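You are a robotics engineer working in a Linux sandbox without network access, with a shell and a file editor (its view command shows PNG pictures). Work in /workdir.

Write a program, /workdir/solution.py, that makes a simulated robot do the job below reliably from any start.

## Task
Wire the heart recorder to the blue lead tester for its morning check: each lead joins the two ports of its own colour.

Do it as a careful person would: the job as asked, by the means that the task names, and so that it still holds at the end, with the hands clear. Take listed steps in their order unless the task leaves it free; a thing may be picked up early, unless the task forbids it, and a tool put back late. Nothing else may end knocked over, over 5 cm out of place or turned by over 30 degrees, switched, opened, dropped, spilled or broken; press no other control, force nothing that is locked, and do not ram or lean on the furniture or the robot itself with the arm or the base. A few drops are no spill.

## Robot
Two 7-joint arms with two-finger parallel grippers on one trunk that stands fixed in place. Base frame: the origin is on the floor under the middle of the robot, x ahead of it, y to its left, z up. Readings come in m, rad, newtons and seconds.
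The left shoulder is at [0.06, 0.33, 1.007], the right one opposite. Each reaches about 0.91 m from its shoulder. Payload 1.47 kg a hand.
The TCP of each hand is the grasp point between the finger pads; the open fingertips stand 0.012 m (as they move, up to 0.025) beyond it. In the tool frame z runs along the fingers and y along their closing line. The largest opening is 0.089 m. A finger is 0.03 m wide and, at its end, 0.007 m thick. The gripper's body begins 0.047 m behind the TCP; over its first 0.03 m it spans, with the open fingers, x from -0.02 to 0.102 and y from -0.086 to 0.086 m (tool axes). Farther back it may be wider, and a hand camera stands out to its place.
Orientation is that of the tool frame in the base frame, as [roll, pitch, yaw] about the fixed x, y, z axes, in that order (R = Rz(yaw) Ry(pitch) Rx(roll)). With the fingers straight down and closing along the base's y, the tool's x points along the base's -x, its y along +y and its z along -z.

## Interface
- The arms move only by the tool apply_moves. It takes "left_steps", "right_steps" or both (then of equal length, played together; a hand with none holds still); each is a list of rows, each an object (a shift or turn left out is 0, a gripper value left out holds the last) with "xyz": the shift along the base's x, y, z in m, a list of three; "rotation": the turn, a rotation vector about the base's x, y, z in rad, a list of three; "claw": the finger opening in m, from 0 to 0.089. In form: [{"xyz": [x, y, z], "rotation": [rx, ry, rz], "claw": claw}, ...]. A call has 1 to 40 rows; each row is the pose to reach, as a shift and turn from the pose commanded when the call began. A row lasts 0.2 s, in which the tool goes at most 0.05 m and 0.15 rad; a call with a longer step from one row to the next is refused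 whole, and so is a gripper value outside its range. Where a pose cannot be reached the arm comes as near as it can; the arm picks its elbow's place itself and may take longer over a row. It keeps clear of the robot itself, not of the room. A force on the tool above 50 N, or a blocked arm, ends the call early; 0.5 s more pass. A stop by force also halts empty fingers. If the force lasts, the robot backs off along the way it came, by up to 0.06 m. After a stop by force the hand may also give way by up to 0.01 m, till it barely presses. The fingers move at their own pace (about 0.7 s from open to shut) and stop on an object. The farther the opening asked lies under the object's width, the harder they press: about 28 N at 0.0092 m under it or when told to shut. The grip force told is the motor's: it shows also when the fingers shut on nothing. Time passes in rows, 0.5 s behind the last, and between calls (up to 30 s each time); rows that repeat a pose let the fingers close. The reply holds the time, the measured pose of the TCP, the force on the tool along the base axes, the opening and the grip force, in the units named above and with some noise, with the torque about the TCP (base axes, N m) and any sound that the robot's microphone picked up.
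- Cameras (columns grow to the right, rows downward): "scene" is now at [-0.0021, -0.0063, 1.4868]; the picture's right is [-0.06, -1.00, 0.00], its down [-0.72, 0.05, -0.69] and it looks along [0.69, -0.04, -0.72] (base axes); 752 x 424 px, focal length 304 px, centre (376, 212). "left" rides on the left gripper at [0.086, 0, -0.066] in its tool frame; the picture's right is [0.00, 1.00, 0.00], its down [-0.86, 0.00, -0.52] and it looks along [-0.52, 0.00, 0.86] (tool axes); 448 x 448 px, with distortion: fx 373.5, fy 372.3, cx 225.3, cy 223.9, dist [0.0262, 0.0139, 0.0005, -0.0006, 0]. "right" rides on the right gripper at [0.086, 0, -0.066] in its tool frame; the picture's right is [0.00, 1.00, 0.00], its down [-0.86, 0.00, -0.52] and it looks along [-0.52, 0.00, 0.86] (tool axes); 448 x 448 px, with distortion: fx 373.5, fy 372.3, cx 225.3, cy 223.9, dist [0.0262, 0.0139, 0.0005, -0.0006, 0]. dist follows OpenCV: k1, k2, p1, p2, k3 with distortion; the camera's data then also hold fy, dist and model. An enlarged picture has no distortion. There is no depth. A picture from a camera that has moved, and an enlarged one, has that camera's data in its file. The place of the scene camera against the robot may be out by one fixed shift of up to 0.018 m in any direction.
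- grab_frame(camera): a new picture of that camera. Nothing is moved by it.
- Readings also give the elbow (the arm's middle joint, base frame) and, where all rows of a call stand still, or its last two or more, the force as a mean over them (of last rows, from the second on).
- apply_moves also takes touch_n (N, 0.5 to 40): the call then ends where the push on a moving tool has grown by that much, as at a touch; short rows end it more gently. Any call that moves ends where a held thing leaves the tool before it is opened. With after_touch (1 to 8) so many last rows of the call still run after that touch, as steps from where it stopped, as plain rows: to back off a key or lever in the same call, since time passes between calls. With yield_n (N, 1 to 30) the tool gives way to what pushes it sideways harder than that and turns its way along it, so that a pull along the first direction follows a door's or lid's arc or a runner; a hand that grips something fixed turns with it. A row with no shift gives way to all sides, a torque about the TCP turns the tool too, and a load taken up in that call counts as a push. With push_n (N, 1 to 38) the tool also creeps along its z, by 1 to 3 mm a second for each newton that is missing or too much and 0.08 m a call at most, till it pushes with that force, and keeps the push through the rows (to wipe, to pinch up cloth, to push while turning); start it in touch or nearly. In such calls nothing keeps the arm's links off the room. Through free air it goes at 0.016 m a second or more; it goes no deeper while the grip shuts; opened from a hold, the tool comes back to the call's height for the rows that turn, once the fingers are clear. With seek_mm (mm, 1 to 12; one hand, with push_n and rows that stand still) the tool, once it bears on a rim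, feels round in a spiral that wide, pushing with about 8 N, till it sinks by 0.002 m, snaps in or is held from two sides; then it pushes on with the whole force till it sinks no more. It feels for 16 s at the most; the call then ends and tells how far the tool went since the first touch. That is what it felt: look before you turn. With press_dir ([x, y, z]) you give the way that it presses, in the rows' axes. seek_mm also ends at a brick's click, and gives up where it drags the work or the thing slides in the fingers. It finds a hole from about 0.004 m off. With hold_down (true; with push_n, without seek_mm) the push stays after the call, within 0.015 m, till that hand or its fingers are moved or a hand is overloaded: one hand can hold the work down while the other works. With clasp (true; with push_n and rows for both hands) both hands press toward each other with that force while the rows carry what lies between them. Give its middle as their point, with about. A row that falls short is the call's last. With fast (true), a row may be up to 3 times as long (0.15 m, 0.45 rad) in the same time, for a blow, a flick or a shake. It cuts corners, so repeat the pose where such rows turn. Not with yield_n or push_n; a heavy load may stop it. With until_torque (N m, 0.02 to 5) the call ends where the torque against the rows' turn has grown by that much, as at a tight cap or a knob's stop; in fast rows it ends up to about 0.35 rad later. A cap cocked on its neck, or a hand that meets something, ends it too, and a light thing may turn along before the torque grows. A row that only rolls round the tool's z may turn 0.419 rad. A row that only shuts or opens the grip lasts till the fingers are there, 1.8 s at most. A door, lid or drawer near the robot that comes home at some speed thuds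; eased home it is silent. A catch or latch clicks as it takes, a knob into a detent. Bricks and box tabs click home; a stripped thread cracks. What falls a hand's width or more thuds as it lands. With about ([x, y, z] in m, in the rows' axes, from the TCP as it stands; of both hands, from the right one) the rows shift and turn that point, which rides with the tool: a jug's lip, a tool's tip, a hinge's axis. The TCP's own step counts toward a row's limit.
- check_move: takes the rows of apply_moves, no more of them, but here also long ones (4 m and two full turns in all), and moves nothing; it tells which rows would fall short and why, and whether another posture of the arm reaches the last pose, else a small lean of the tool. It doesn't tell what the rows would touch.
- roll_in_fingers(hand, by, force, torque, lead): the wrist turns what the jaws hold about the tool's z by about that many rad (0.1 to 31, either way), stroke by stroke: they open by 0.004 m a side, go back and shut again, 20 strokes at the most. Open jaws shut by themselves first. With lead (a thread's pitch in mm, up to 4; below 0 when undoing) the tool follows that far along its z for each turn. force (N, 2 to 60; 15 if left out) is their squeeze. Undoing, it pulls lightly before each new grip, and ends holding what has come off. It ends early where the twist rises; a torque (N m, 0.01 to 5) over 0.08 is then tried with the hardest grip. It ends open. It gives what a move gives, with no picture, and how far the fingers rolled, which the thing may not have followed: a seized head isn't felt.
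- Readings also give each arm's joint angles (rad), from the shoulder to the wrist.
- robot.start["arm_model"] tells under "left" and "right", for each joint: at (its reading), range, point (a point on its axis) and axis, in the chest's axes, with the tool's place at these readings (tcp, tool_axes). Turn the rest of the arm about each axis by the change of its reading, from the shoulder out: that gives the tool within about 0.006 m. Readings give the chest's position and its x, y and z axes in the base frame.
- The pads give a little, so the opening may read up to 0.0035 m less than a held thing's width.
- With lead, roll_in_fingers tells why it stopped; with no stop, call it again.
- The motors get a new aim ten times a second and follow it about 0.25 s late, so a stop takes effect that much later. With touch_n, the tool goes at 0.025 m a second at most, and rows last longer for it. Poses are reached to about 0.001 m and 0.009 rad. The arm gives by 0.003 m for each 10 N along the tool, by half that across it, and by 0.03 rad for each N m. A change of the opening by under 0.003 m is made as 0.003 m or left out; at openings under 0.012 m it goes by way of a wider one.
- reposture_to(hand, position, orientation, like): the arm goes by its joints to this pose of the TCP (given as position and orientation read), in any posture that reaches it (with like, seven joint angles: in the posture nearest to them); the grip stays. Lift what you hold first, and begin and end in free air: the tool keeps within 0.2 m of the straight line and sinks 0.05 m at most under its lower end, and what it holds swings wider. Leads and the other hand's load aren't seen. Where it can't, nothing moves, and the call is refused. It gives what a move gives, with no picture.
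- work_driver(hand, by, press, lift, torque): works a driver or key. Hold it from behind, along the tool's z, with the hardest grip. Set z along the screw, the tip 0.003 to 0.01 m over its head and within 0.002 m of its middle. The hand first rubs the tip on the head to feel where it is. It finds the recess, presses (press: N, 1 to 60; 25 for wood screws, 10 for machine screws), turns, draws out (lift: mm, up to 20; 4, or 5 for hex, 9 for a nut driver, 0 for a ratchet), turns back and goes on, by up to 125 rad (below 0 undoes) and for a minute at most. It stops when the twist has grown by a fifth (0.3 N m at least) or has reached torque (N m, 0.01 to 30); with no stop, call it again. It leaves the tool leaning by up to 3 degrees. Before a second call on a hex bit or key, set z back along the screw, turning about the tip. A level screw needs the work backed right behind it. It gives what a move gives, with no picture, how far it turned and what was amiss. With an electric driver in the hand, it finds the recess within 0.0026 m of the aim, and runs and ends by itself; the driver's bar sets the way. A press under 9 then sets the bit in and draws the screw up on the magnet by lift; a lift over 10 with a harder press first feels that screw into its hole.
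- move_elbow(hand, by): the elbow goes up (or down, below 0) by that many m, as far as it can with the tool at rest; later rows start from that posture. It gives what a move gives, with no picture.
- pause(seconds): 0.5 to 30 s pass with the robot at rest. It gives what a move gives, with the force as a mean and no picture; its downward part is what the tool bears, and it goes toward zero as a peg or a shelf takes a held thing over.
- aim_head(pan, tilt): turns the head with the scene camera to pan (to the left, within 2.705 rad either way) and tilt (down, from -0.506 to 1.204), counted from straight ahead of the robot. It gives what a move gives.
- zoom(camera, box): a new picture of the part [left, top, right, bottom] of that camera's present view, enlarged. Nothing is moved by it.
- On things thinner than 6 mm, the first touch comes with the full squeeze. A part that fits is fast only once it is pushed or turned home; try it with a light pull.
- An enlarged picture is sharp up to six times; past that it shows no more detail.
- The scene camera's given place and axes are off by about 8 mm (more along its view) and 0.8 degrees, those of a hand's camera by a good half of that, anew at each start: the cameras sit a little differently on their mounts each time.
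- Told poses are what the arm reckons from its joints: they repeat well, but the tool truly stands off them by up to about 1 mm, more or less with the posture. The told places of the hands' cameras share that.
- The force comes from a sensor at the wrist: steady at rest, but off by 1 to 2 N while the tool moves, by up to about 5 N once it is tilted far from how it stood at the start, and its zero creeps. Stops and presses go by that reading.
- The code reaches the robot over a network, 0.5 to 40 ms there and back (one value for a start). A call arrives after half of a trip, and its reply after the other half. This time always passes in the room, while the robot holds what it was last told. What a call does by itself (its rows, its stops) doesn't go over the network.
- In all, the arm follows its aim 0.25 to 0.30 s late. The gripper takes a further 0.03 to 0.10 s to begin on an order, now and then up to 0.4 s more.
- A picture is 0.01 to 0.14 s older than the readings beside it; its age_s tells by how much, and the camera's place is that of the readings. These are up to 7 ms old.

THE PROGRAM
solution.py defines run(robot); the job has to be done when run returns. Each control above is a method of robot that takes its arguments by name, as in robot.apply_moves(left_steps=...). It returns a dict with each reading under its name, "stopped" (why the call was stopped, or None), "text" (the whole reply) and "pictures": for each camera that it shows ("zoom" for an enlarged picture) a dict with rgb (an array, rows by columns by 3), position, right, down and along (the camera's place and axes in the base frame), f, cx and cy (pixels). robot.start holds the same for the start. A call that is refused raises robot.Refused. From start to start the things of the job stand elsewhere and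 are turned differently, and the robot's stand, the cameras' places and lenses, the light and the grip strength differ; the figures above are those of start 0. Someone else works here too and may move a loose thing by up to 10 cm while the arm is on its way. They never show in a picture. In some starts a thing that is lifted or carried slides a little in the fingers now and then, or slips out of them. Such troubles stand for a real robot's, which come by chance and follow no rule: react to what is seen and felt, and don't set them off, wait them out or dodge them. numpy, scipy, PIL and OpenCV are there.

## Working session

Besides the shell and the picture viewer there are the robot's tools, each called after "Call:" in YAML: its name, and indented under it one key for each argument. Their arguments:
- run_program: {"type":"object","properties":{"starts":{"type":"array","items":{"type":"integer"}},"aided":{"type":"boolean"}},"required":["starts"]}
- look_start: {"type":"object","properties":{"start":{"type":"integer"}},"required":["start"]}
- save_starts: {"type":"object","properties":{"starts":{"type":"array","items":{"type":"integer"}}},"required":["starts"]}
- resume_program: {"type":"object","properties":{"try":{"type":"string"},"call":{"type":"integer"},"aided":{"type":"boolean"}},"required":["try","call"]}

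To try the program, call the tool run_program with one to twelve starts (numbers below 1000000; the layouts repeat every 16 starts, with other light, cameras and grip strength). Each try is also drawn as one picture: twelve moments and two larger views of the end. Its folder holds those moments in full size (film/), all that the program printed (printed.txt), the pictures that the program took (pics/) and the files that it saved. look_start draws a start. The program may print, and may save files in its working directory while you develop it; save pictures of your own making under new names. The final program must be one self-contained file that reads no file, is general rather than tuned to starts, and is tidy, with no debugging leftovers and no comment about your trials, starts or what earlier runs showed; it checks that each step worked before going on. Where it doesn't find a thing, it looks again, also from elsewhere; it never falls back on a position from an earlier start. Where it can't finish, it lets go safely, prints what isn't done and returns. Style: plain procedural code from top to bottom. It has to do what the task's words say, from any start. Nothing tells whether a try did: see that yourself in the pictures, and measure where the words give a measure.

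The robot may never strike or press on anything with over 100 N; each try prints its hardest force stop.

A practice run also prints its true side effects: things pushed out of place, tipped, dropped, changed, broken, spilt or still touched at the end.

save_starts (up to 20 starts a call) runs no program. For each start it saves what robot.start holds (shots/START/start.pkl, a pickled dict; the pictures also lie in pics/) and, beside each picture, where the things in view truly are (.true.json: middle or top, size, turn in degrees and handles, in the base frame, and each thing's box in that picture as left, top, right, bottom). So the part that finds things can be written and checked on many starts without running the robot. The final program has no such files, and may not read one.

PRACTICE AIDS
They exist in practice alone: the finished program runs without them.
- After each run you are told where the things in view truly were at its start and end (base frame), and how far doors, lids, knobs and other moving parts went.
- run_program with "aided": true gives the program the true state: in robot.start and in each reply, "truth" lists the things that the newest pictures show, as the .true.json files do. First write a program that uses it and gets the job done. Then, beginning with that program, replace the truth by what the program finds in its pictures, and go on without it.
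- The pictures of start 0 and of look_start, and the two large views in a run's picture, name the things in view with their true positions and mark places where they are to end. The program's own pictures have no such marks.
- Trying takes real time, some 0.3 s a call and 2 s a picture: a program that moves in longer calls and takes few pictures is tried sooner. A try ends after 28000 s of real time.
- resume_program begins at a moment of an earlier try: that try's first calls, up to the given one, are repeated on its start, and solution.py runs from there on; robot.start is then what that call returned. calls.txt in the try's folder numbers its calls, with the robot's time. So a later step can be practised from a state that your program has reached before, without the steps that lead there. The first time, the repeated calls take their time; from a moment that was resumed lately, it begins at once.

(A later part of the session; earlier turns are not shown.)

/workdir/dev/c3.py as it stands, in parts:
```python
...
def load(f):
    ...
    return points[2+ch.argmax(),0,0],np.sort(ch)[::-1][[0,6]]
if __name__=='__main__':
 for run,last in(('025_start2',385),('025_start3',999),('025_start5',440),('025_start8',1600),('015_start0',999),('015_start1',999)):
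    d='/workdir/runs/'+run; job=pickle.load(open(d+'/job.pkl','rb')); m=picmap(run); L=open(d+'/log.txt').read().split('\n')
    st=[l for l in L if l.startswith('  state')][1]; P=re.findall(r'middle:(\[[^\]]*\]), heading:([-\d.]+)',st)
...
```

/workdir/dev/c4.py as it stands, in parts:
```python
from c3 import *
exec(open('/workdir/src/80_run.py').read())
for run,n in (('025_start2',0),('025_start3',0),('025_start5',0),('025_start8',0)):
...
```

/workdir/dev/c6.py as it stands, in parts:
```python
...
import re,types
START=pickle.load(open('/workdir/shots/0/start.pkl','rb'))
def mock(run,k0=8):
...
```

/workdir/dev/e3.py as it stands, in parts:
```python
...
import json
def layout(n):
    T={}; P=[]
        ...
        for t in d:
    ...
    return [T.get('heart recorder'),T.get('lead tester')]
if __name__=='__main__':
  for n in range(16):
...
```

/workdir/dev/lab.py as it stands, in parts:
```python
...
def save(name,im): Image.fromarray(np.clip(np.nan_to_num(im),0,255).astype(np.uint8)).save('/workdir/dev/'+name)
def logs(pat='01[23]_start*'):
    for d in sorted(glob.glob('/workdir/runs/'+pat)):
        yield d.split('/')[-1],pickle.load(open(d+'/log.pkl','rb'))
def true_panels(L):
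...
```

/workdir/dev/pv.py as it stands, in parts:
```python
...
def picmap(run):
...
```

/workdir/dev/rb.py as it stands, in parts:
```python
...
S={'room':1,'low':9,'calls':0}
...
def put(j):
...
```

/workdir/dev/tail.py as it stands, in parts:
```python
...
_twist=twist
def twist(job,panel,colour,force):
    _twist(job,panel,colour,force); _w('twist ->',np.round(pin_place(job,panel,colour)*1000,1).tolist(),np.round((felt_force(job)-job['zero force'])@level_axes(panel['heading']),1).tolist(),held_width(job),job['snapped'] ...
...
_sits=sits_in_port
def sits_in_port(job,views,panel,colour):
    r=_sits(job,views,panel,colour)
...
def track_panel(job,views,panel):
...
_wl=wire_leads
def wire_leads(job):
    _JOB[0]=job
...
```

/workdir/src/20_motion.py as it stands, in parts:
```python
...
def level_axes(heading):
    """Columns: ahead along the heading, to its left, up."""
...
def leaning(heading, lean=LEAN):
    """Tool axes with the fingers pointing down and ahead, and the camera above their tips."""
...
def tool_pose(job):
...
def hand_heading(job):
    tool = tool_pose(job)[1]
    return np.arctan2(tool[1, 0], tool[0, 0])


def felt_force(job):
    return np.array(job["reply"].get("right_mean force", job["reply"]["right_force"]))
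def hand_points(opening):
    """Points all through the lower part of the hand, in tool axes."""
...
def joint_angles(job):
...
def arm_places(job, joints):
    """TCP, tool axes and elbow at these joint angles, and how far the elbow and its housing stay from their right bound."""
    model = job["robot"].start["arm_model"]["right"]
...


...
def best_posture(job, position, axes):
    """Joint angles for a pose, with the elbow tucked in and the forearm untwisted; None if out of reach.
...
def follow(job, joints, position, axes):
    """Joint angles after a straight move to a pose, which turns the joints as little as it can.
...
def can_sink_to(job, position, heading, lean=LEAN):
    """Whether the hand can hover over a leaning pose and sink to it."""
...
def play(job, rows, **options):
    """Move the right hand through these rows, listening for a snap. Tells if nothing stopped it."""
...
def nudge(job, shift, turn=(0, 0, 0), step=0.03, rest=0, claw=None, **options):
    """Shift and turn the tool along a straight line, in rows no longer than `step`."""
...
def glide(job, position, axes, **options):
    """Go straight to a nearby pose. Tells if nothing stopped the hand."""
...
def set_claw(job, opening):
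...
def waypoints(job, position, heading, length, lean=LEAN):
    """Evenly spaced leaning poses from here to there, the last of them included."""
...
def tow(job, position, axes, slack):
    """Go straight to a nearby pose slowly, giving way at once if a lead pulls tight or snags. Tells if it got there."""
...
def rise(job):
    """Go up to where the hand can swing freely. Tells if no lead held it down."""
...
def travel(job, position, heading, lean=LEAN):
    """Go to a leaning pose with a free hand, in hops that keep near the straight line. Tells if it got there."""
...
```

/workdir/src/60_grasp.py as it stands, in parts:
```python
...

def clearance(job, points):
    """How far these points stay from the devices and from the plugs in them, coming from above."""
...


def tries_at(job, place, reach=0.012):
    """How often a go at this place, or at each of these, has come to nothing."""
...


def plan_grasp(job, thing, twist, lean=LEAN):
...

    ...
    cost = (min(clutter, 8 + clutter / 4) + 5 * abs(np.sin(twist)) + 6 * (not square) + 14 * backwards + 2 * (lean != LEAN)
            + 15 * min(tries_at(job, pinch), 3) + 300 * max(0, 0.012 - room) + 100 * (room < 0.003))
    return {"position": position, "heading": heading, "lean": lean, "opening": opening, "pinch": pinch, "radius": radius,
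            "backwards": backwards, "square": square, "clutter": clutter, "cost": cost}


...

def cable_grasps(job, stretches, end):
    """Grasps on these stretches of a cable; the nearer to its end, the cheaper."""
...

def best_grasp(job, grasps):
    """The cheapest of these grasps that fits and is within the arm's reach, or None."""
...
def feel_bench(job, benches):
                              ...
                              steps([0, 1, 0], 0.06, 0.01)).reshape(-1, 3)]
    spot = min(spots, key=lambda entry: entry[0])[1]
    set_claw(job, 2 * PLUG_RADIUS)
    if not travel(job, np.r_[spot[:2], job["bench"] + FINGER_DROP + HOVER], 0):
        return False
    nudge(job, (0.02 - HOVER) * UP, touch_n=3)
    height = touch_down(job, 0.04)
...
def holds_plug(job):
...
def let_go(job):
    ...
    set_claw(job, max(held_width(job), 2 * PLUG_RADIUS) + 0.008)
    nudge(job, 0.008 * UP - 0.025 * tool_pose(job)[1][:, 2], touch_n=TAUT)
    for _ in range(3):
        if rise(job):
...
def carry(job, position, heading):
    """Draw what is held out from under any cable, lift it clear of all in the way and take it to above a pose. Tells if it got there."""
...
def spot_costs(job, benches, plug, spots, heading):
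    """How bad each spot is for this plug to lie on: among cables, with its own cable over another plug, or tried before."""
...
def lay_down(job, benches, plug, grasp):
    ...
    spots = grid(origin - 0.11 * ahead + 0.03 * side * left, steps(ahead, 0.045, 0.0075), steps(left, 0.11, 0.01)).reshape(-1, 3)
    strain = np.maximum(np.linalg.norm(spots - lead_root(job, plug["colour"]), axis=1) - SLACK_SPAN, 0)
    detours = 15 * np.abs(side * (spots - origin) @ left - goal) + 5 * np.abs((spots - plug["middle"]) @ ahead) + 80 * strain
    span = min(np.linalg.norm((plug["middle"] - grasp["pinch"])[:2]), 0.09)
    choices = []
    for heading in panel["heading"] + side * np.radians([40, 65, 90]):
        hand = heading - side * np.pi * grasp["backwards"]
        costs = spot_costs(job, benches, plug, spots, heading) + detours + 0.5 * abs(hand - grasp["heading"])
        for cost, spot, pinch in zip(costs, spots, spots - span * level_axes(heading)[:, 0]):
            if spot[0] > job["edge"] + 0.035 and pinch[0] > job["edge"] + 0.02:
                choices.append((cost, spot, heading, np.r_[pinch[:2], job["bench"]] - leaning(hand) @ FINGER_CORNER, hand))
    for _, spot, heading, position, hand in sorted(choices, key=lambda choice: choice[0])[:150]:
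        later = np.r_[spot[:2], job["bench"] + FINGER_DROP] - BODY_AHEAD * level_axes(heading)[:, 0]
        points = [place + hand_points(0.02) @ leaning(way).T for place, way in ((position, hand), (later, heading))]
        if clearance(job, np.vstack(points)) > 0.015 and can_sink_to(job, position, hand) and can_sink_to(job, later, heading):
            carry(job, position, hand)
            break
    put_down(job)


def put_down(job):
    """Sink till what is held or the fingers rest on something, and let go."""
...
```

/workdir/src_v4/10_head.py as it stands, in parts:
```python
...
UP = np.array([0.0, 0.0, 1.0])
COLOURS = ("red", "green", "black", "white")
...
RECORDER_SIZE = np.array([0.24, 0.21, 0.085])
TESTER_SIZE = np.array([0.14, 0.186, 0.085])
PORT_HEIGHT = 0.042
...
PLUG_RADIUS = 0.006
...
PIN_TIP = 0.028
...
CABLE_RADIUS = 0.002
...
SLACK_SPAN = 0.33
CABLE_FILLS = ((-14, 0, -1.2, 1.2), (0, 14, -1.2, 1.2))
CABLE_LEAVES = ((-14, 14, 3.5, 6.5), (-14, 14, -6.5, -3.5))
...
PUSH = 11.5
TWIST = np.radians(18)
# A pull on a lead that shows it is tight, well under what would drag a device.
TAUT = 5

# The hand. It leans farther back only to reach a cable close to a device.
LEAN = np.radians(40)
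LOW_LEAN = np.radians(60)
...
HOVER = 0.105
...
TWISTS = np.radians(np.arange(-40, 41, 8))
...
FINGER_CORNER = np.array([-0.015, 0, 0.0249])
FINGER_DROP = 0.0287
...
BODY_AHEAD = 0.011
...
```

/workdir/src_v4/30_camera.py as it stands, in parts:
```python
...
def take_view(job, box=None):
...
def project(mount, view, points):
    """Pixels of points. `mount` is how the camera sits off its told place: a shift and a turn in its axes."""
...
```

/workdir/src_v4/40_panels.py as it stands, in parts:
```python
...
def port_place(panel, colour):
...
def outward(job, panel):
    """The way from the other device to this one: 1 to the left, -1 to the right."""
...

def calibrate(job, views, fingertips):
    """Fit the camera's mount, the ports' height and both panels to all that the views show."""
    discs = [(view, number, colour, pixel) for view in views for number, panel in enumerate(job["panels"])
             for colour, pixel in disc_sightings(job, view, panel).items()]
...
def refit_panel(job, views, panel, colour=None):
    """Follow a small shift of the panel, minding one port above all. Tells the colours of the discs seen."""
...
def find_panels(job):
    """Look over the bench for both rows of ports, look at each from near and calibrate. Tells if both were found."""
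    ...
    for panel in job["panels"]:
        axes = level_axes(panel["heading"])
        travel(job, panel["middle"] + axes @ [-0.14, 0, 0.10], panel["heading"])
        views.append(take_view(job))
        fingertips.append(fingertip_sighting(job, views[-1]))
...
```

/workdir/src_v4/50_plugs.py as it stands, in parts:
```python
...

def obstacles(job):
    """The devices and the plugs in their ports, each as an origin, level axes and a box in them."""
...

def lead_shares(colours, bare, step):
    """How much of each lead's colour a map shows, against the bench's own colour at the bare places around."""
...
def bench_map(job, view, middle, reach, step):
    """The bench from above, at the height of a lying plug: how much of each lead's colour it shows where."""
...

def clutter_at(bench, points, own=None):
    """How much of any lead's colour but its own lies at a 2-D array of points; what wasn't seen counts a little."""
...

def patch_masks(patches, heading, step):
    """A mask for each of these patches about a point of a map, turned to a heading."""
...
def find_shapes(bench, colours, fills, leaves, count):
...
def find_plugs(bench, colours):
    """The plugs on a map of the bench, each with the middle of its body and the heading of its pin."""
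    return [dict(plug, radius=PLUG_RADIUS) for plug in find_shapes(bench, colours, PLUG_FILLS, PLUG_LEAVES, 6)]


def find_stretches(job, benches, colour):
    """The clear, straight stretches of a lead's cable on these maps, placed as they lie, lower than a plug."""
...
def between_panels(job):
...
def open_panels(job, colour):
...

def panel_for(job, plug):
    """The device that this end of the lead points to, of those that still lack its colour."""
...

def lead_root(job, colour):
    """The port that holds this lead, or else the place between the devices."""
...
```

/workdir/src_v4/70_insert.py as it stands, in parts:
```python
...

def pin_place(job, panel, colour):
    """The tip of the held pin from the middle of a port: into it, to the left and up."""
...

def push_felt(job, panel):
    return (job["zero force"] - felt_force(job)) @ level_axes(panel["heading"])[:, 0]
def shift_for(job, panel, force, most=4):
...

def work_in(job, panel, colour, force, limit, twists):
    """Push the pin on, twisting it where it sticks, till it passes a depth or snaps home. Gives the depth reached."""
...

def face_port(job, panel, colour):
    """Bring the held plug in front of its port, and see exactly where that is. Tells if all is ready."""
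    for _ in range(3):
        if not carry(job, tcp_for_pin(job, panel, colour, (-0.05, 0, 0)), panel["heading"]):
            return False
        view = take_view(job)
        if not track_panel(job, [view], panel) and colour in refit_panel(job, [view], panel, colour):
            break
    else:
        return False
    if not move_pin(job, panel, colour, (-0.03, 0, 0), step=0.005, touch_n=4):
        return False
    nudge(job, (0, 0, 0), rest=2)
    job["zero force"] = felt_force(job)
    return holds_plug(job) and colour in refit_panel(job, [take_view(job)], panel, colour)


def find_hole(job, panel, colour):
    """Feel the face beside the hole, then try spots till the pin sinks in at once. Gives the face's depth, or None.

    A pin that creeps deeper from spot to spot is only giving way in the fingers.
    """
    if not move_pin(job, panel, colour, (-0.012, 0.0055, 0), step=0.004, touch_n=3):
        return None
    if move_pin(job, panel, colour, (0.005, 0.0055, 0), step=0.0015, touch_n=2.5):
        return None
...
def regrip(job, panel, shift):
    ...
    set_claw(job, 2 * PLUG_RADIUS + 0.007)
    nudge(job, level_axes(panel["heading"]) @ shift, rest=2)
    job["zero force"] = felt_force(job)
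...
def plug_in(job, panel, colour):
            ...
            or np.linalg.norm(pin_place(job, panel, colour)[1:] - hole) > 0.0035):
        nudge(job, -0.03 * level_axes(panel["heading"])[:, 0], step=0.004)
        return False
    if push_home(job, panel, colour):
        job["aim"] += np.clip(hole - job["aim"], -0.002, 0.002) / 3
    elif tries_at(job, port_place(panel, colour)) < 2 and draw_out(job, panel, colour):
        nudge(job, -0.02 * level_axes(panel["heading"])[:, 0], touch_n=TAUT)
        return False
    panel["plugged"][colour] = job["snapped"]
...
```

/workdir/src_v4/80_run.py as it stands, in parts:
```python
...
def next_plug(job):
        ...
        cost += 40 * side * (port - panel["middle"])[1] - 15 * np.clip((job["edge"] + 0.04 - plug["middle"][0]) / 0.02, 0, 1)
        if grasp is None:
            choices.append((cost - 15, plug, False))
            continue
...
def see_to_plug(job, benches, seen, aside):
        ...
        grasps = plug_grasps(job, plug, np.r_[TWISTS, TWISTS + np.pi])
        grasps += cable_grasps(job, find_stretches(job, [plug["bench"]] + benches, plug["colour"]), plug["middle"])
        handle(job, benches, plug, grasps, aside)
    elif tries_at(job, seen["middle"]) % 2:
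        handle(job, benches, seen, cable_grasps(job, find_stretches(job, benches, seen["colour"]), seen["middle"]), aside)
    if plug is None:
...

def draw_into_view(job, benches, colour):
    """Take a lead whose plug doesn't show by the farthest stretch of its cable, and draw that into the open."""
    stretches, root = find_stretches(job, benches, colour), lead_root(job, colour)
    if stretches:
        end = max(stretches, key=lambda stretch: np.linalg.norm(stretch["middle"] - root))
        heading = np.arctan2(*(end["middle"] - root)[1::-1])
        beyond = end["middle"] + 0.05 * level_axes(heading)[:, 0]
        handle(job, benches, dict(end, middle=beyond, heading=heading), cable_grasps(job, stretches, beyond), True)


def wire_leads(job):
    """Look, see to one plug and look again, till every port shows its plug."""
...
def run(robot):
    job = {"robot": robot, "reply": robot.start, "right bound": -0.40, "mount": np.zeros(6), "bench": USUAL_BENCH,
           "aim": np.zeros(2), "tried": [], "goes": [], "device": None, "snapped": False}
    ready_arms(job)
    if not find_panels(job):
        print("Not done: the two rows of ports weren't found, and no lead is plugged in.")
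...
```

```bash
cd /workdir/dev; python3 - <<'E'
from lab import *
D={}
for name,L in logs():
    n=int(name.split('start')[1])%16; D[n]=true_panels(L)
pickle.dump(D,open('panels16.pkl','wb')); print(len(D))
E
python3 - <<'E'
s=open('e3.py').read()
a=s.index('def layout'); b=s.index("if __name__")
s=s[:a]+'''D=pickle.load(open('/workdir/dev/panels16.pkl','rb'))
def layout(n):
    return [{'middle':c.copy(),'heading':h,'size':sz,'plugged':{},'order':COLOURS,'name':nm} for (c,h),sz,nm in zip(D[n],(RECORDER_SIZE,TESTER_SIZE),('recorder','tester'))]
'''+s[b:]
open('e3.py','w').write(s)
E
python3 e3.py
```

```text
16
0 [0.695 0.028] 2 [ 0.689 -0.189] -4   -18:52/37/29 0:54/41/32 10:55/43/34 20:57/46/37 30:60/49/39 40:63/52/40  rec ['-18:54/41/36', '0:58/46/40']
1 [ 0.716 -0.122] 3 [ 0.718 -0.342] -5   -18:46/32/26 0:49/37/30 10:51/40/32 20:53/44/36 30:56/47/38 40:59/50/38  rec ['-18:62/48/42', '0:65/53/45']
2 [ 0.701 -0.138] 2 [ 0.721 -0.362] -10   -18:24/16/8 0:30/26/17 10:34/31/27 20:39/34/27 30:42/35/28 40:44/36/29  rec ['-18:88/73/65', '0:90/76/67']
3 [0.69  0.025] -3 [ 0.708 -0.202] -2   -18:35/26/19 0:40/34/27 10:44/39/34 20:49/43/36 30:52/45/36 40:54/46/36  rec ['-18:85/70/62', '0:87/73/64']
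4 [0.682 0.005] 1 [ 0.751 -0.203] -24   -18:0/0/0 0:0/0/0 10:0/0/0 20:0/0/0 30:0/4/2 40:1/9/9  rec ['-18:149/133/121', '0:151/134/122']
5 [0.7   0.023] -3 [ 0.691 -0.207] -6   -18:50/38/34 0:54/43/39 10:57/47/42 20:60/52/45 30:63/55/46 40:66/58/46  rec ['-18:72/59/53', '0:75/64/56']
6 [0.698 0.029] 0 [ 0.683 -0.186] 0   -18:62/46/37 0:63/48/38 10:65/50/40 20:67/52/41 30:69/55/43 40:71/58/45  rec ['-18:44/33/29', '0:49/39/35']
7 [ 0.715 -0.081] 2 [ 0.688 -0.295] -1   -18:74/58/47 0:76/59/48 10:77/61/49 20:78/63/50 30:80/65/51 40:82/67/53  rec ['-18:33/24/16', '0:38/33/25']
8 [ 0.751 -0.186] 5 [ 0.742 -0.422] -3   -18:71/58/51 0:74/62/53 10:76/65/56 20:78/68/59 30:81/71/61 40:84/74/62  rec ['-18:58/48/35', '0:64/57/43']
9 [ 0.744 -0.188] 3 [ 0.73  -0.419] 0   -18:74/60/51 0:76/63/53 10:78/65/55 20:80/67/57 30:82/70/59 40:85/73/61  rec ['-18:52/43/30', '0:57/51/37']
10 [ 0.725 -0.083] 8 [ 0.715 -0.312] 2   -18:81/66/57 0:83/69/59 10:85/71/60 20:87/73/61 30:89/75/63 40:91/78/65  rec ['-18:44/32/19', '0:50/42/27']
11 [ 0.729 -0.14 ] 8 [ 0.74  -0.353] -15   -18:27/15/11 0:30/20/18 10:33/25/21 20:36/30/23 30:40/33/23 40:43/34/23  rec ['-18:73/59/50', '0:75/62/53']
12 [0.691 0.027] -1 [ 0.736 -0.192] -3   -18:15/4/0 0:24/19/9 10:29/26/16 20:32/28/24 30:34/30/26 40:35/32/27  rec ['-18:102/86/76', '0:104/88/76']
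13 [0.703 0.012] 8 [ 0.688 -0.218] 0   -18:83/68/59 0:85/70/60 10:86/72/62 20:88/74/63 30:90/77/64 40:93/80/66  rec ['-18:43/30/17', '0:49/40/25']
14 [0.699 0.027] -3 [ 0.706 -0.209] -5   -18:44/36/26 0:50/44/32 10:53/48/40 20:58/52/46 30:61/55/46 40:64/55/45  rec ['-18:86/73/66', '0:89/77/68']
15 [0.694 0.028] -3 [ 0.711 -0.202] 1   -18:44/34/28 0:48/41/34 10:52/45/41 20:56/50/43 30:60/53/43 40:62/54/43  rec ['-18:83/69/61', '0:85/72/63']
```

```bash
cd /workdir; rm -rf src_v4; cp -r src src_v4; python3 - <<'E'
def edit(p,*pairs):
    s=open(p).read()
    for a,b in pairs:
        assert s.count(a)==1,(p,a,s.count(a))
        s=s.replace(a,b)
    open(p,'w').write(s)
def between(p,a,b,new):
    s=open(p).read(); i=s.index(a); j=s.index(b,i) if b else len(s); open(p,'w').write(s[:i]+new+s[j:])

edit('src/10_head.py',
('''TWIST = np.radians(18)
''','''TWIST = np.radians(18)
# How far the hand may roll about the pin with its camera still above the device.
MOST_ROLL = np.radians(48)
'''))
edit('src/20_motion.py',
('return np.arctan2(tool[1, 0], tool[0, 0])\n\n\ndef felt','return np.arctan2(tool[0, 1], -tool[1, 1])\n\n\ndef felt'))
edit('src/40_panels.py',
('''        travel(job, panel["middle"] + axes @ [-0.14, 0, 0.10], panel["heading"])
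''','''        for shift in ((-0.14, 0, 0.10), (-0.17, 0, 0.15), (-0.14, 0.05, 0.15)):
            if travel(job, panel["middle"] + axes @ shift, panel["heading"]):
                break
'''),
('''    calibrate(job, views, fingertips)
    return all(panel["score"] > 0.55 for panel in job["panels"])
''','''    if min(panel["score"] for panel in job["panels"]) < 0.55:
        return False
    calibrate(job, views, fingertips)
    return True
'''))
between('src/50_plugs.py','def obstacles','def lead_shares','''def device_box(panel):
    """An origin, level axes and the two corners of the device in them."""
    low = np.array([0, -panel["size"][1] / 2, -PORT_HEIGHT])
    return panel["middle"], level_axes(panel["heading"]), low, low + panel["size"]


def obstacles(job):
    """The boxes of the devices and of the plugs in their ports."""
    return [device_box(panel) for panel in job["panels"]] + [
        (port_place(panel, colour), level_axes(panel["heading"]), np.array([-0.05, -0.007, -0.007]), np.array([0, 0.007, 0.007]))
        for panel in job["panels"] for colour in panel["plugged"]]


''')
between('src/50_plugs.py','def clutter_at','def patch_masks','''def colours_on(bench, points):
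    """How much of each lead's colour lies at a 2-D array of points; what wasn't seen counts a little."""
    cells = ((points - bench["points"][0, 0])[..., 1::-1] / bench["step"]).astype(np.float32)
    return cv2.remap(bench["clutter"], cells, None, cv2.INTER_LINEAR, borderValue=(0.2,) * len(COLOURS))


def clutter_at(bench, points, own=None):
    return colours_on(bench, points)[..., [colour != own for colour in COLOURS]].max(-1)


''')
between('src/50_plugs.py','def find_stretches','def sits_in_port','''def find_stretches(bench, colour):
    """The clear, straight stretches of a lead's cable on a map."""
    return [stretch for stretch in find_shapes(bench, [colour], CABLE_FILLS, CABLE_LEAVES, 20) if stretch["score"] > 0.45]


def trace_cable(bench, plug):
    """Follow a plug's cable over a map, straight across crossings: its points and headings, by their span from the plug."""
    point, heading = plug["middle"] - 0.02 * level_axes(plug["heading"])[:, 0], plug["heading"]
    turns, trace, gaps = np.radians(np.arange(-36, 37, 3)), {}, 0
    for span in np.arange(0.025, 0.18, 0.005):
        ways = -np.array([level_axes(heading + turn)[:, 0] for turn in turns])
        shares = colours_on(bench, point + ways[:, None] * np.linspace(0.003, 0.015, 7)[:, None])[..., COLOURS.index(plug["colour"])]
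        best = np.argmax(shares.mean(1) - 0.25 * np.abs(turns))
        gaps = gaps + 1 if shares[best].mean() < 0.3 else 0
        if gaps > 3:
            break
        point, heading = point + 0.005 * ways[best], heading + turns[best]
        trace[span] = point, heading
    return trace


def stretches_behind(job, bench, plug):
    """The clear stretches that lead to this plug, each heading for it and placed as it lies, lower than a plug."""
    trace, stretches = trace_cable(bench, plug), []
    for stretch in find_stretches(bench, plug["colour"]) if trace else []:
        span = min(trace, key=lambda span: np.linalg.norm(trace[span][0] - stretch["middle"]))
        off_trace, along = np.linalg.norm(trace[span][0] - stretch["middle"]), np.cos(trace[span][1] - stretch["heading"])
        sight = stretch["middle"] - bench["view"]["position"]
        middle = stretch["middle"] + sight * (CABLE_RADIUS - PLUG_RADIUS) / sight[2]
        if off_trace < 0.005 and abs(along) > 0.8 and middle[0] > job["edge"] + 0.008:
            stretches.append(dict(stretch, middle=middle, heading=stretch["heading"] + np.pi * (along < 0), radius=CABLE_RADIUS, span=span))
    return stretches


''')
edit('src/50_plugs.py',('return [dict(plug, radius=PLUG_RADIUS) for plug','return [dict(plug, radius=PLUG_RADIUS, span=0) for plug'))
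between('src/50_plugs.py','def panel_for','def lead_root','''def pointed_at(plug):
    """How far to the left a plug points."""
    return plug["middle"][1] + 0.15 * np.sin(plug["heading"])


def panel_for(job, plug):
    """The device for this end of a lead, of those that still lack its colour: the one that it points to more than the other end."""
    ends = [pointed_at(end) for end in job["plugs"] if end["colour"] == plug["colour"] and end["score"] > 0.35]
    divide = np.mean(ends) if len(ends) == 2 else between_panels(job)[1]
    return open_panels(job, plug["colour"])[0 if pointed_at(plug) > divide else -1]


''')
between('src/60_grasp.py','def clearance','def tries_at','''def distance_to(box, points):
    """How far these points stay from a box, coming from above."""
    place, axes, low, high = box
    local = (points - place) @ axes
    return np.linalg.norm(np.maximum(np.maximum(low - local, 0) * [1, 1, 0], local - high), axis=1).min()


def clearance(job, points):
    return min(distance_to(box, points) for box in obstacles(job))


''')
edit('src/60_grasp.py',
('''            + 15 * min(tries_at(job, pinch), 3)''','''            + 150 * thing["span"] + 15 * min(tries_at(job, pinch), 3)'''),
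('''            "backwards": backwards,''','''            "span": thing["span"], "backwards": backwards,'''),
('''    spot = min(spots, key=lambda entry: entry[0])[1]
    set_claw(job, 2 * PLUG_RADIUS)
    if not travel(job, np.r_[spot[:2], job["bench"] + FINGER_DROP + HOVER], 0):
        return False
''','''    places = [np.r_[spot[:2], job["bench"] + FINGER_DROP] for _, spot in sorted(spots, key=lambda entry: entry[0])[:100]]
    set_claw(job, 2 * PLUG_RADIUS)
    if not any(can_sink_to(job, place, 0) and travel(job, place + HOVER * UP, 0) for place in places):
        return False
'''),
('''    nudge(job, 0.008 * UP - 0.025 * tool_pose(job)[1][:, 2], touch_n=TAUT)
''','''    nudge(job, tool_pose(job)[1] @ [0.005, 0, -0.031], touch_n=TAUT)
'''))
between('src/60_grasp.py','def cable_grasps','def best_grasp','''def cable_grasps(job, benches, plug):
    """Grasps on the cable behind a plug; those on a coarser map cost more."""
    grasps = []
    for bench in benches:
        for stretch in stretches_behind(job, bench, plug):
            for twists, lean in ((TWISTS, LEAN), (TWISTS + np.pi, LEAN), (TWISTS, LOW_LEAN)):
                for grasp in (plan_grasp(job, stretch, twist, lean) for twist in twists):
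                    grasps.append(dict(grasp, cost=grasp["cost"] + 4000 * bench["step"]))
    return grasps


''')
between('src/60_grasp.py','    strain = np.maximum','    put_down(job)\n\n\ndef put_down','''    detours = 15 * np.abs(side * (spots - origin) @ left - goal) + 5 * np.abs((spots - plug["middle"]) @ ahead)
    choices = []
    for turn, awkward in ((40, 0), (65, 0), (90, 0), (15, 2), (105, 2), (120, 4)):
        heading = panel["heading"] + side * np.radians(turn)
        hand = heading - side * np.pi * grasp["backwards"]
        pinches = spots - min(grasp["span"], 0.09) * level_axes(heading)[:, 0]
        strain = np.maximum(np.linalg.norm(pinches - lead_root(job, plug["colour"]), axis=1) + grasp["span"] - SLACK_SPAN, 0)
        costs = spot_costs(job, benches, plug, spots, heading) + detours + 80 * strain + awkward + 0.5 * abs(hand - grasp["heading"])
        on_bench = [number for number in np.argsort(costs) if min(spots[number, 0] - 0.015, pinches[number, 0]) > job["edge"] + 0.02]
        choices += [(costs[number], spots[number], pinches[number], heading, hand) for number in on_bench[:50]]
    for _, spot, pinch, heading, hand in sorted(choices, key=lambda choice: choice[0]):
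        position = np.r_[pinch[:2], job["bench"]] - leaning(hand) @ FINGER_CORNER
        later = np.r_[spot[:2], job["bench"] + FINGER_DROP] - BODY_AHEAD * level_axes(heading)[:, 0]
        points = [place + hand_points(0.02) @ leaning(way).T for place, way in ((position, hand), (later, heading))]
        if clearance(job, np.vstack(points)) > 0.015 and can_sink_to(job, position, hand) and can_sink_to(job, later, heading):
            carry(job, position, hand)
            break
''')

between('src/70_insert.py','def pin_place','def push_felt','''def port_axes(job, panel):
    """Columns: into the port, to the left and up, as the hand has them when it is rolled about the pin."""
    return level_axes(panel["heading"]) @ Rotation.from_euler("x", job["roll"]).as_matrix()


def pin_place(job, panel, colour):
    """The tip of the held pin from the middle of a port, in those axes."""
    tcp = (tool_pose(job)[0] - port_place(panel, colour)) @ port_axes(job, panel)
    return tcp + [BODY_AHEAD + PIN_TIP, 0, -job["hang"]]


def pose_for_pin(job, panel, colour, pin):
    axes = port_axes(job, panel)
    return port_place(panel, colour) + axes @ (np.array(pin) - [BODY_AHEAD + PIN_TIP, 0, -job["hang"]]), axes @ leaning(0)


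def move_pin(job, panel, colour, pin, **options):
    return glide(job, *pose_for_pin(job, panel, colour, pin), **options)


def before_port(job, distance):
    """A place of the pin on the way to its port. A rolled hand comes in from the free side."""
    return -distance, -0.7 * distance * job["roll"], 0


def room_beside(job, panel, position, axes):
    """How far the hand stays from the other device at this pose."""
    other = next(other for other in job["panels"] if other is not panel)
    return distance_to(device_box(other), position + hand_points(2 * PLUG_RADIUS) @ axes.T)


def choose_roll(job, panel, colour):
    """Have the hand roll away from the other device as far as it takes to pass it."""
    for roll in np.radians([0, 10, 20, 30, 38]):
        job["roll"] = -outward(job, panel) * roll
        pins = (before_port(job, 0.04), (-0.012, 0, 0), (0.002, 0, -0.009))
        if min(room_beside(job, panel, *pose_for_pin(job, panel, colour, pin)) for pin in pins) > 0.015:
            break


''')
edit('src/70_insert.py',
('''    axes = level_axes(panel["heading"])
    aside =''','''    axes = port_axes(job, panel)
    aside ='''),
('''    nudge(job, level_axes(panel["heading"]) @ shift, rest=2)''','''    nudge(job, port_axes(job, panel) @ shift, rest=2)'''),
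('''    if not move_pin(job, panel, colour, (-0.012, 0.0055, 0), step=0.004, touch_n=3):
        return None
    if move_pin(job, panel, colour, (0.005, 0.0055, 0), step=0.0015, touch_n=2.5):''','''    beside = 0.0055 * outward(job, panel)
    if not move_pin(job, panel, colour, (-0.012, beside, 0), step=0.004, touch_n=3):
        return None
    if move_pin(job, panel, colour, (0.005, beside, 0), step=0.0015, touch_n=2.5):'''),
('''        nudge(job, -0.03 * level_axes(panel["heading"])[:, 0], step=0.004)
        return False
''','''        nudge(job, -0.016 * level_axes(panel["heading"])[:, 0], step=0.004)
        move_pin(job, panel, colour, before_port(job, 0.03), touch_n=TAUT)
        return False
'''),
('''        nudge(job, -0.02 * level_axes(panel["heading"])[:, 0], touch_n=TAUT)
''','''        nudge(job, port_axes(job, panel) @ before_port(job, 0.02), touch_n=TAUT)
'''))
between('src/70_insert.py','def twist','def work_in','''def can_twist(job, panel, colour, turn):
    """Whether the hand has room for this turn about the pin. One to the right swings the elbow toward the wall."""
    port, (position, tool) = port_place(panel, colour), tool_pose(job)
    about_pin = Rotation.from_rotvec(turn * level_axes(panel["heading"])[:, 0]).as_matrix()
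    pose = port + about_pin @ (position - port), about_pin @ tool
    return (abs(job["roll"] + turn) < MOST_ROLL and room_beside(job, panel, *pose) > 0.002
            and (turn < 0 or follow(job, joint_angles(job), *pose) is not None))


def twist(job, panel, colour, force):
    """Twist the plug to and fro about its pin, pushing it on all the while, or pulling with a force below zero."""
    right = next((turn for turn in np.linspace(TWIST, 0, 10) if can_twist(job, panel, colour, turn)), 0)
    left = next((turn for turn in np.linspace(TWIST + (TWIST - right) / 3, 0, 10) if can_twist(job, panel, colour, -turn)), 0)
    ahead, shift = level_axes(panel["heading"])[:, 0], shift_for(job, panel, force)
    parts = np.minimum(np.arange(1, 41) / 38, 1)
    turns = np.where(parts < 0.5, right, left) * np.sin(2 * np.pi * parts) * np.minimum(1, 4 * np.sin(np.pi * parts))
    rows = [{"xyz": (min(1, 8 * part) * shift + 0.0012 * part * np.sign(force) * ahead).tolist(), "rotation": (turn * ahead).tolist()}
            for part, turn in zip(parts, turns)]
    play(job, rows, about=(port_place(panel, colour) - tool_pose(job)[0]).tolist())


''')
between('src/70_insert.py','def face_port','def find_hole','''def face_port(job, panel, colour):
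    """Bring the held plug in front of its port, and see exactly where that is. Tells if all is ready."""
    for _ in range(3):
        choose_roll(job, panel, colour)
        if not carry(job, pose_for_pin(job, panel, colour, before_port(job, 0.05))[0], panel["heading"]):
            return False
        view = take_view(job)
        if not track_panel(job, [view], panel) and colour in refit_panel(job, [view], panel, colour):
            break
    else:
        return False
    if job["roll"] and not tow(job, tool_pose(job)[0], port_axes(job, panel) @ leaning(0), felt_force(job)):
        return False
    if not move_pin(job, panel, colour, before_port(job, 0.03), step=0.005, touch_n=4):
        return False
    nudge(job, (0, 0, 0), rest=2)
    job["zero force"] = felt_force(job)
    return holds_plug(job) and colour in refit_panel(job, [take_view(job)], panel, colour)


''')
edit('src/80_run.py',
('''        grasps += cable_grasps(job, find_stretches(job, [plug["bench"]] + benches, plug["colour"]), plug["middle"])
''','''        grasps += cable_grasps(job, [plug["bench"]] + benches, plug)
'''),
('''cable_grasps(job, find_stretches(job, benches, seen["colour"]), seen["middle"]), aside)''','''cable_grasps(job, benches, seen), aside)'''),
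('''"aim": np.zeros(2), "tried": [],''','''"aim": np.zeros(2), "plugs": [], "tried": [],'''),
('''    if not find_panels(job):''','''    if not (find_panels(job) or find_panels(job)):'''))
between('src/80_run.py','def draw_into_view','def wire_leads','''def draw_into_view(job, benches, colour):
    """Take a lead whose plug doesn't show by the farthest stretch of its cable, and draw that into the open."""
    stretches, root = [stretch for bench in benches for stretch in find_stretches(bench, colour)], lead_root(job, colour)
    if stretches:
        end = max(stretches, key=lambda stretch: np.linalg.norm(stretch["middle"] - root))
        heading = end["heading"] + np.pi * ((end["middle"] - root) @ level_axes(end["heading"])[:, 0] < 0)
        plug = dict(end, middle=end["middle"] + 0.03 * level_axes(heading)[:, 0], heading=heading)
        handle(job, benches, plug, cable_grasps(job, benches, plug), True)


''')
E
grep -n "tcp_for_pin\|find_stretches" src/*.py dev/tail.py; cat dev/c3.py | head -12
cat > dev/e4.py <<'E'
from e3 import *
for n in (4,12,2,11):
    job['panels']=layout(n); job['hang']=0.0233; job['right bound']=min(-0.4,job['panels'][1]['middle'][1]-0.193); p=job['panels'][1]
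    for c in COLOURS[:2]:
        choose_roll(job,p,c); print(n,c,'roll',np.degrees(job['roll']))
        if n!=4 and not job['roll']: continue
        hov=pose_for_pin(job,p,c,before_port(job,0.05))[0]; hov[2]=0.87
        job['reply']=put(best_posture(job,hov,leaning(p['heading']))); S['room']=1
        A=port_axes(job,p)@leaning(0); tow(job,hov,A,0)
        way=[hov]+[pose_for_pin(job,p,c,q)[0] for q in (before_port(job,0.03),(-0.012,-0.0055,0),(-0.003,0.003,0),(0.006,0,0),(0.002,0,-0.009),(0.009,0,-0.009))]
        for a,b in zip(way,way[1:]):
            glide(job,b,A); print('   ',[round(1000*room_beside(job,p,a+t*(b-a),A)) for t in np.linspace(0,1,7)],joint_angles(job).round(2),round(S['room'],3))
        print('   twist',[t for t in range(-24,19,2) if can_twist(job,p,c,np.radians(t))])
        nudge(job,A@[0.005,0,-0.031]); a,T=tool_pose(job); print('   heading',np.degrees(hand_heading(job)))
        b,B=waypoints(job,np.r_[a[:2],0.93],hand_heading(job),0.1)[0]; rv=Rotation.from_matrix(B@T.T).as_rotvec()
        print('   rise',[round(1000*room_beside(job,p,a+t*(b-a),Rotation.from_rotvec(t*rv).as_matrix()@T)) for t in np.linspace(0,1,7)],rise(job),S['room'])
E
cd dev; python3 e4.py
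```

```text
src/50_plugs.py:106:def find_stretches(bench, colour):
src/50_plugs.py:130:    for stretch in find_stretches(bench, plug["colour"]) if trace else []:
src/80_run.py:84:    stretches, root = [stretch for bench in benches for stretch in find_stretches(bench, colour)], lead_root(job, colour)
from lab import *
import json,re
from pv import picmap
def load(f):
    j=json.load(open(f[:-4]+'.json')); j['rgb']=np.array(Image.open(f).convert('RGB')); return view_from(j)
def plug_score(job,views,panel,colour):
    ahead,left,_=level_axes(panel['heading']).T
    outline=[(side*PLUG_RADIUS*left-back*ahead,side*left) for side in(-1,1) for back in(0.012,0.017,0.022,0.027)]
    centres=grid(port_place(panel,colour),steps(ahead,0.002,0.002),steps(left,0.004,0.001))
    return max(outline_scores(job,view,centres,outline,0.002)[...,COLOURS.index(colour)].max() for view in views)
def find_edge(job,views):
    middle=np.mean([p['middle'] for p in job['panels']],axis=0)*[1,1,0]+[-0.2,0,job['bench']]
4 red roll 38.0
    [32, 22, 15, 12, 12, 13, 10] [ 0.54  0.8  -0.28  2.03 -0.04 -0.58  1.15] 0.05
    [10, 9, 10, 11, 11, 12, 13] [ 0.5   0.82 -0.26  1.96 -0.07 -0.53  1.15] 0.05
    [13, 13, 13, 12, 12, 12, 12] [ 0.49  0.82 -0.26  1.92 -0.08 -0.5   1.16] 0.05
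    [12, 13, 14, 15, 15, 16, 17] [ 0.46  0.84 -0.24  1.89 -0.1  -0.49  1.16] 0.05
    [17, 16, 14, 13, 11, 10, 8] [ 0.48  0.86 -0.25  1.88 -0.08 -0.5   1.16] 0.05
    [8, 8, 9, 9, 10, 10, 11] [ 0.46  0.87 -0.24  1.86 -0.09 -0.49  1.16] 0.05
   twist [-10, -8, -6, -4, -2, 0, 2, 4, 6, 8]
   heading -24.00000000000019
   rise [23, 23, 24, 26, 29, 34, 40] True 0.049637420361656914
4 green roll 20.0
    [51, 46, 42, 41, 40, 31, 22] [ 0.82  0.73 -0.59  2.07 -0.1  -0.27  1.15] 0.09
    [22, 21, 20, 20, 21, 22, 22] [ 0.75  0.75 -0.55  2.01 -0.12 -0.25  1.14] 0.09
    [22, 22, 22, 22, 22, 22, 22] [ 0.73  0.76 -0.53  1.96 -0.13 -0.22  1.14] 0.09
    [22, 22, 23, 24, 24, 25, 26] [ 0.69  0.77 -0.51  1.93 -0.14 -0.21  1.13] 0.089
    [26, 24, 23, 21, 20, 18, 17] [ 0.7   0.79 -0.52  1.93 -0.13 -0.23  1.14] 0.089
    [17, 17, 17, 18, 18, 18, 19] [ 0.68  0.8  -0.5   1.91 -0.14 -0.22  1.14] 0.089
   twist [-14, -12, -10, -8, -6, -4, -2, 0, 2, 4, 6, 8, 10, 12, 14, 16, 18]
   heading -24.000000000000455
   rise [38, 43, 48, 54, 57, 61, 65] True 0.0878874232194562
12 red roll 10.0
    [55, 49, 44, 40, 38, 37, 36] [ 0.64  0.63 -0.33  2.11 -0.02 -0.26  0.58] 0.052
    [36, 36, 36, 35, 35, 34, 33] [ 0.59  0.66 -0.3   2.04 -0.04 -0.23  0.57] 0.052
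    [33, 32, 30, 29, 28, 27, 25] [ 0.59  0.68 -0.3   1.99 -0.04 -0.2   0.58] 0.052
    [25, 25, 24, 23, 22, 21, 20] [ 0.56  0.69 -0.28  1.96 -0.05 -0.19  0.57] 0.052
    [20, 20, 19, 18, 17, 17, 16] [ 0.57  0.71 -0.28  1.97 -0.04 -0.21  0.58] 0.052
    [16, 15, 14, 14, 13, 13, 12] [ 0.55  0.72 -0.27  1.94 -0.04 -0.2   0.57] 0.052
   twist [-14, -12, -10, -8, -6, -4, -2, 0, 2, 4, 6, 8, 10, 12, 14, 16, 18]
   heading -3.0000000000002576
   rise [33, 33, 34, 35, 38, 42, 47] True 0.051737803180947894
12 green roll 0.0
2 red roll 0.0
2 green roll 0.0
11 red roll 0.0
11 green roll 0.0
```

```bash
cd /workdir; cat > dev/ed.py <<'E'
def edit(p,*pairs):
    p='/workdir/'+p; s=open(p).read()
    for a,b in pairs:
        assert s.count(a)==1,(p,a,s.count(a))
        s=s.replace(a,b)
    open(p,'w').write(s)
def between(p,a,b,new):
    p='/workdir/'+p; s=open(p).read(); i=s.index(a); j=s.index(b,i) if b else len(s); open(p,'w').write(s[:i]+new+s[j:])
E
cd dev; python3 - <<'E'
from ed import *
between('src/70_insert.py','def choose_roll','def push_felt','''def roll_for(job, panel, colour):
    """How far the hand has to roll about the pin, away from the other device, to pass that on the way to this port."""
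    for roll in -outward(job, panel) * np.radians([0, 10, 20, 30, 38]):
        rolled = dict(job, roll=roll)
        pins = (before_port(rolled, 0.04), (-0.012, 0, 0), (0.002, 0, -0.009))
        if min(room_beside(job, panel, *pose_for_pin(rolled, panel, colour, pin)) for pin in pins) > 0.015:
            break
    return roll


''')
edit('src/70_insert.py',('        choose_roll(job, panel, colour)\n','        job["roll"] = roll_for(job, panel, colour)\n'))
edit('src/80_run.py',('''"aim": np.zeros(2), "plugs"''','''"hang": FINGER_DROP - PLUG_RADIUS, "aim": np.zeros(2), "plugs"'''),
('''        if grasp is None:
            choices''','''        cost -= 25 * abs(roll_for(job, panel, plug["colour"]))
        if grasp is None:
            choices'''))
E
cat > e5.py <<'E'
from lab import *
from c3 import load
from pv import picmap
import re
START=pickle.load(open('/workdir/shots/0/start.pkl','rb'))
def cases(run):
    d='/workdir/runs/'+run; job=pickle.load(open(d+'/job.pkl','rb')); m=picmap(run); L=open(d+'/log.txt').read().split('\n')
    for p in job['panels']: p['plugged']={}
    job.update(robot=types.SimpleNamespace(start=START),reply=START,tried=[],goes=[],device=None,hang=0.023,plugs=[])
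    for i,l in enumerate(L):
        r=re.search(r'< look_closely \{colour:(\w+), middle:(\[[^\]]*\]), heading:([-\d.]+)',l)
        if r and 'pic' in L[i-1]:
            k=int(L[i-1].split()[-1]); 
            if k not in m: continue
            surv=[int(x.split()[-1]) for x in L[:i] if re.match(r'  pic \d+',x)][-3:]
            yield job,k,m,surv,{'colour':r[1],'middle':np.array(eval(r[2])),'heading':float(r[3]),'radius':PLUG_RADIUS,'span':0,'score':0.7}
if __name__=='__main__':
    ims=[]
    for run in sys.argv[1].split(','):
      for job,k,m,surv,plug in cases(run):
        if len(sys.argv)>2 and k not in map(int,sys.argv[2:]): continue
        v=load(m[k]); b=bench_map(job,v,plug['middle'],(0.09,0.09),0.001); out=[]
        B=[bench_map(job,w,w['position']+[0.08,0,0],(0.16,0.24),0.0015) for w in (load(m[s]) for s in surv)]
        tr=[trace_cable(x,plug) for x in [b]+B]; st=[stretches_behind(job,x,plug) for x in [b]+B]
        print(run,k,plug['colour'],[round(max(t,default=0),3) for t in tr],[len(s) for s in st])
        i=1+int(np.argmax([len(t) for t in tr[1:]])); w=B[i-1]['view']; im=np.ascontiguousarray((np.exp(w['log'])-6).astype(np.uint8))
        for p,h in tr[i].values(): cv2.circle(im,tuple(project(job['mount'],w,p).round().astype(int).tolist()),1,(255,255,0),-1)
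        for s in st[i]: cv2.circle(im,tuple(project(job['mount'],w,s['middle']).round().astype(int).tolist()),4,(0,255,255),1)
        c=project(job['mount'],w,np.mean([plug['middle']]+[p for p,h in tr[i].values()],0)).astype(int); x0=np.clip(c[0]-110,0,228); y0=np.clip(c[1]-90,0,268); im=im[y0:y0+180,x0:x0+220].copy(); cv2.putText(im,str(k),(2,14),0,0.5,(255,255,0),1); ims.append(im)
    ims=ims[:30]; ims+= [ims[0]*0]*(-len(ims)%6); save('a.png',np.vstack([np.hstack(ims[i:i+6]) for i in range(0,len(ims),6)]))
E
time python3 e5.py 034_start34,034_start36
```

```text
034_start34 40 green [np.float64(0.105), np.float64(0.175), np.float64(0.115), np.float64(0.035)] [3, 6, 4, 0]
034_start34 70 red [np.float64(0.11), np.float64(0.175), np.float64(0.175), np.float64(0.035)] [3, 6, 7, 0]
034_start34 130 green [np.float64(0.11), np.float64(0.175), np.float64(0.175), np.float64(0.035)] [2, 6, 7, 0]
034_start34 162 green [np.float64(0.105), np.float64(0.175), np.float64(0.175), np.float64(0.035)] [3, 7, 6, 0]
034_start34 226 black [np.float64(0.06), np.float64(0.05), np.float64(0.035), np.float64(0.035)] [0, 0, 0, 0]
034_start34 285 white [np.float64(0.105), np.float64(0.075), np.float64(0.175), np.float64(0.035)] [3, 0, 6, 0]
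034_start34 358 black [np.float64(0.11), np.float64(0.035), np.float64(0.06), np.float64(0.06)] [2, 0, 2, 1]
034_start34 418 white [np.float64(0.105), np.float64(0.175), np.float64(0.175), np.float64(0.035)] [3, 6, 5, 0]
034_start34 446 white [np.float64(0.11), np.float64(0.165), np.float64(0.175), np.float64(0.035)] [3, 5, 7, 0]
034_start34 508 red [np.float64(0.115), np.float64(0.035), np.float64(0.175), np.float64(0.035)] [3, 0, 7, 0]
034_start34 564 green [np.float64(0.11), np.float64(0.175), np.float64(0.175), np.float64(0.035)] [2, 5, 6, 0]
034_start36 40 red [np.float64(0.11), np.float64(0.035), np.float64(0.175), np.float64(0.175)] [2, 0, 6, 5]
034_start36 86 red [np.float64(0.115), np.float64(0.175), np.float64(0.175), np.float64(0.05)] [4, 6, 7, 0]
034_start36 132 red [np.float64(0.12), np.float64(0.175), np.float64(0.175), np.float64(0.05)] [3, 7, 5, 0]
034_start36 167 red [np.float64(0.115), np.float64(0.175), np.float64(0.175), np.float64(0.035)] [3, 4, 5, 0]
034_start36 204 red [np.float64(0.115), np.float64(0.175), np.float64(0.175), np.float64(0.045)] [3, 7, 6, 0]
034_start36 231 green [np.float64(0.105), np.float64(0.175), np.float64(0.035), np.float64(0.165)] [2, 6, 0, 5]
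034_start36 291 red [np.float64(0.115), np.float64(0.175), np.float64(0.175), np.float64(0.035)] [3, 5, 6, 0]
034_start36 334 white [np.float64(0.11), np.float64(0.175), np.float64(0.035), np.float64(0.12)] [3, 6, 0, 4]
034_start36 402 red [np.float64(0.125), np.float64(0.175), np.float64(0.175), np.float64(0.035)] [3, 7, 6, 0]
034_start36 433 black [np.float64(0.11), np.float64(0.035), np.float64(0.035), np.float64(0.175)] [2, 0, 0, 4]
034_start36 494 red [np.float64(0.115), np.float64(0.035), np.float64(0.175), np.float64(0.175)] [2, 0, 6, 5]
034_start36 524 red [np.float64(0.115), np.float64(0.175), np.float64(0.175), np.float64(0.035)] [2, 7, 5, 0]
034_start36 580 black [np.float64(0.105), np.float64(0.175), np.float64(0.155), np.float64(0.035)] [2, 6, 3, 0]
034_start36 621 white [np.float64(0.125), np.float64(0.145), np.float64(0.175), np.float64(0.035)] [3, 3, 7, 0]
034_start36 684 black [np.float64(0.105), np.float64(0.175), np.float64(0.175), np.float64(0.035)] [2, 5, 4, 0]
034_start36 723 green [np.float64(0.105), np.float64(0.175), np.float64(0.175), np.float64(0.035)] [3, 6, 5, 0]
034_start36 780 black [np.float64(0.105), np.float64(0.175), np.float64(0.175), np.float64(0.035)] [2, 5, 6, 0]
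034_start36 822 red [np.float64(0.11), np.float64(0.175), np.float64(0.175), np.float64(0.035)] [2, 4, 5, 0]
034_start36 856 red [np.float64(0.08), np.float64(0.175), np.float64(0.175), np.float64(0.035)] [1, 5, 3, 0]
034_start36 885 red [np.float64(0.11), np.float64(0.175), np.float64(0.175), np.float64(0.035)] [2, 6, 3, 0]
034_start36 917 red [np.float64(0.175), np.float64(0.175), np.float64(0.175), np.float64(0.035)] [5, 5, 4, 0]
034_start36 947 red [np.float64(0.175), np.float64(0.175), np.float64(0.175), np.float64(0.035)] [5, 5, 5, 0]
034_start36 977 red [np.float64(0.175), np.float64(0.175), np.float64(0.175), np.float64(0.035)] [5, 6, 5, 0]
real	1m11.679s
user	0m57.952s
sys	0m0.702s
```

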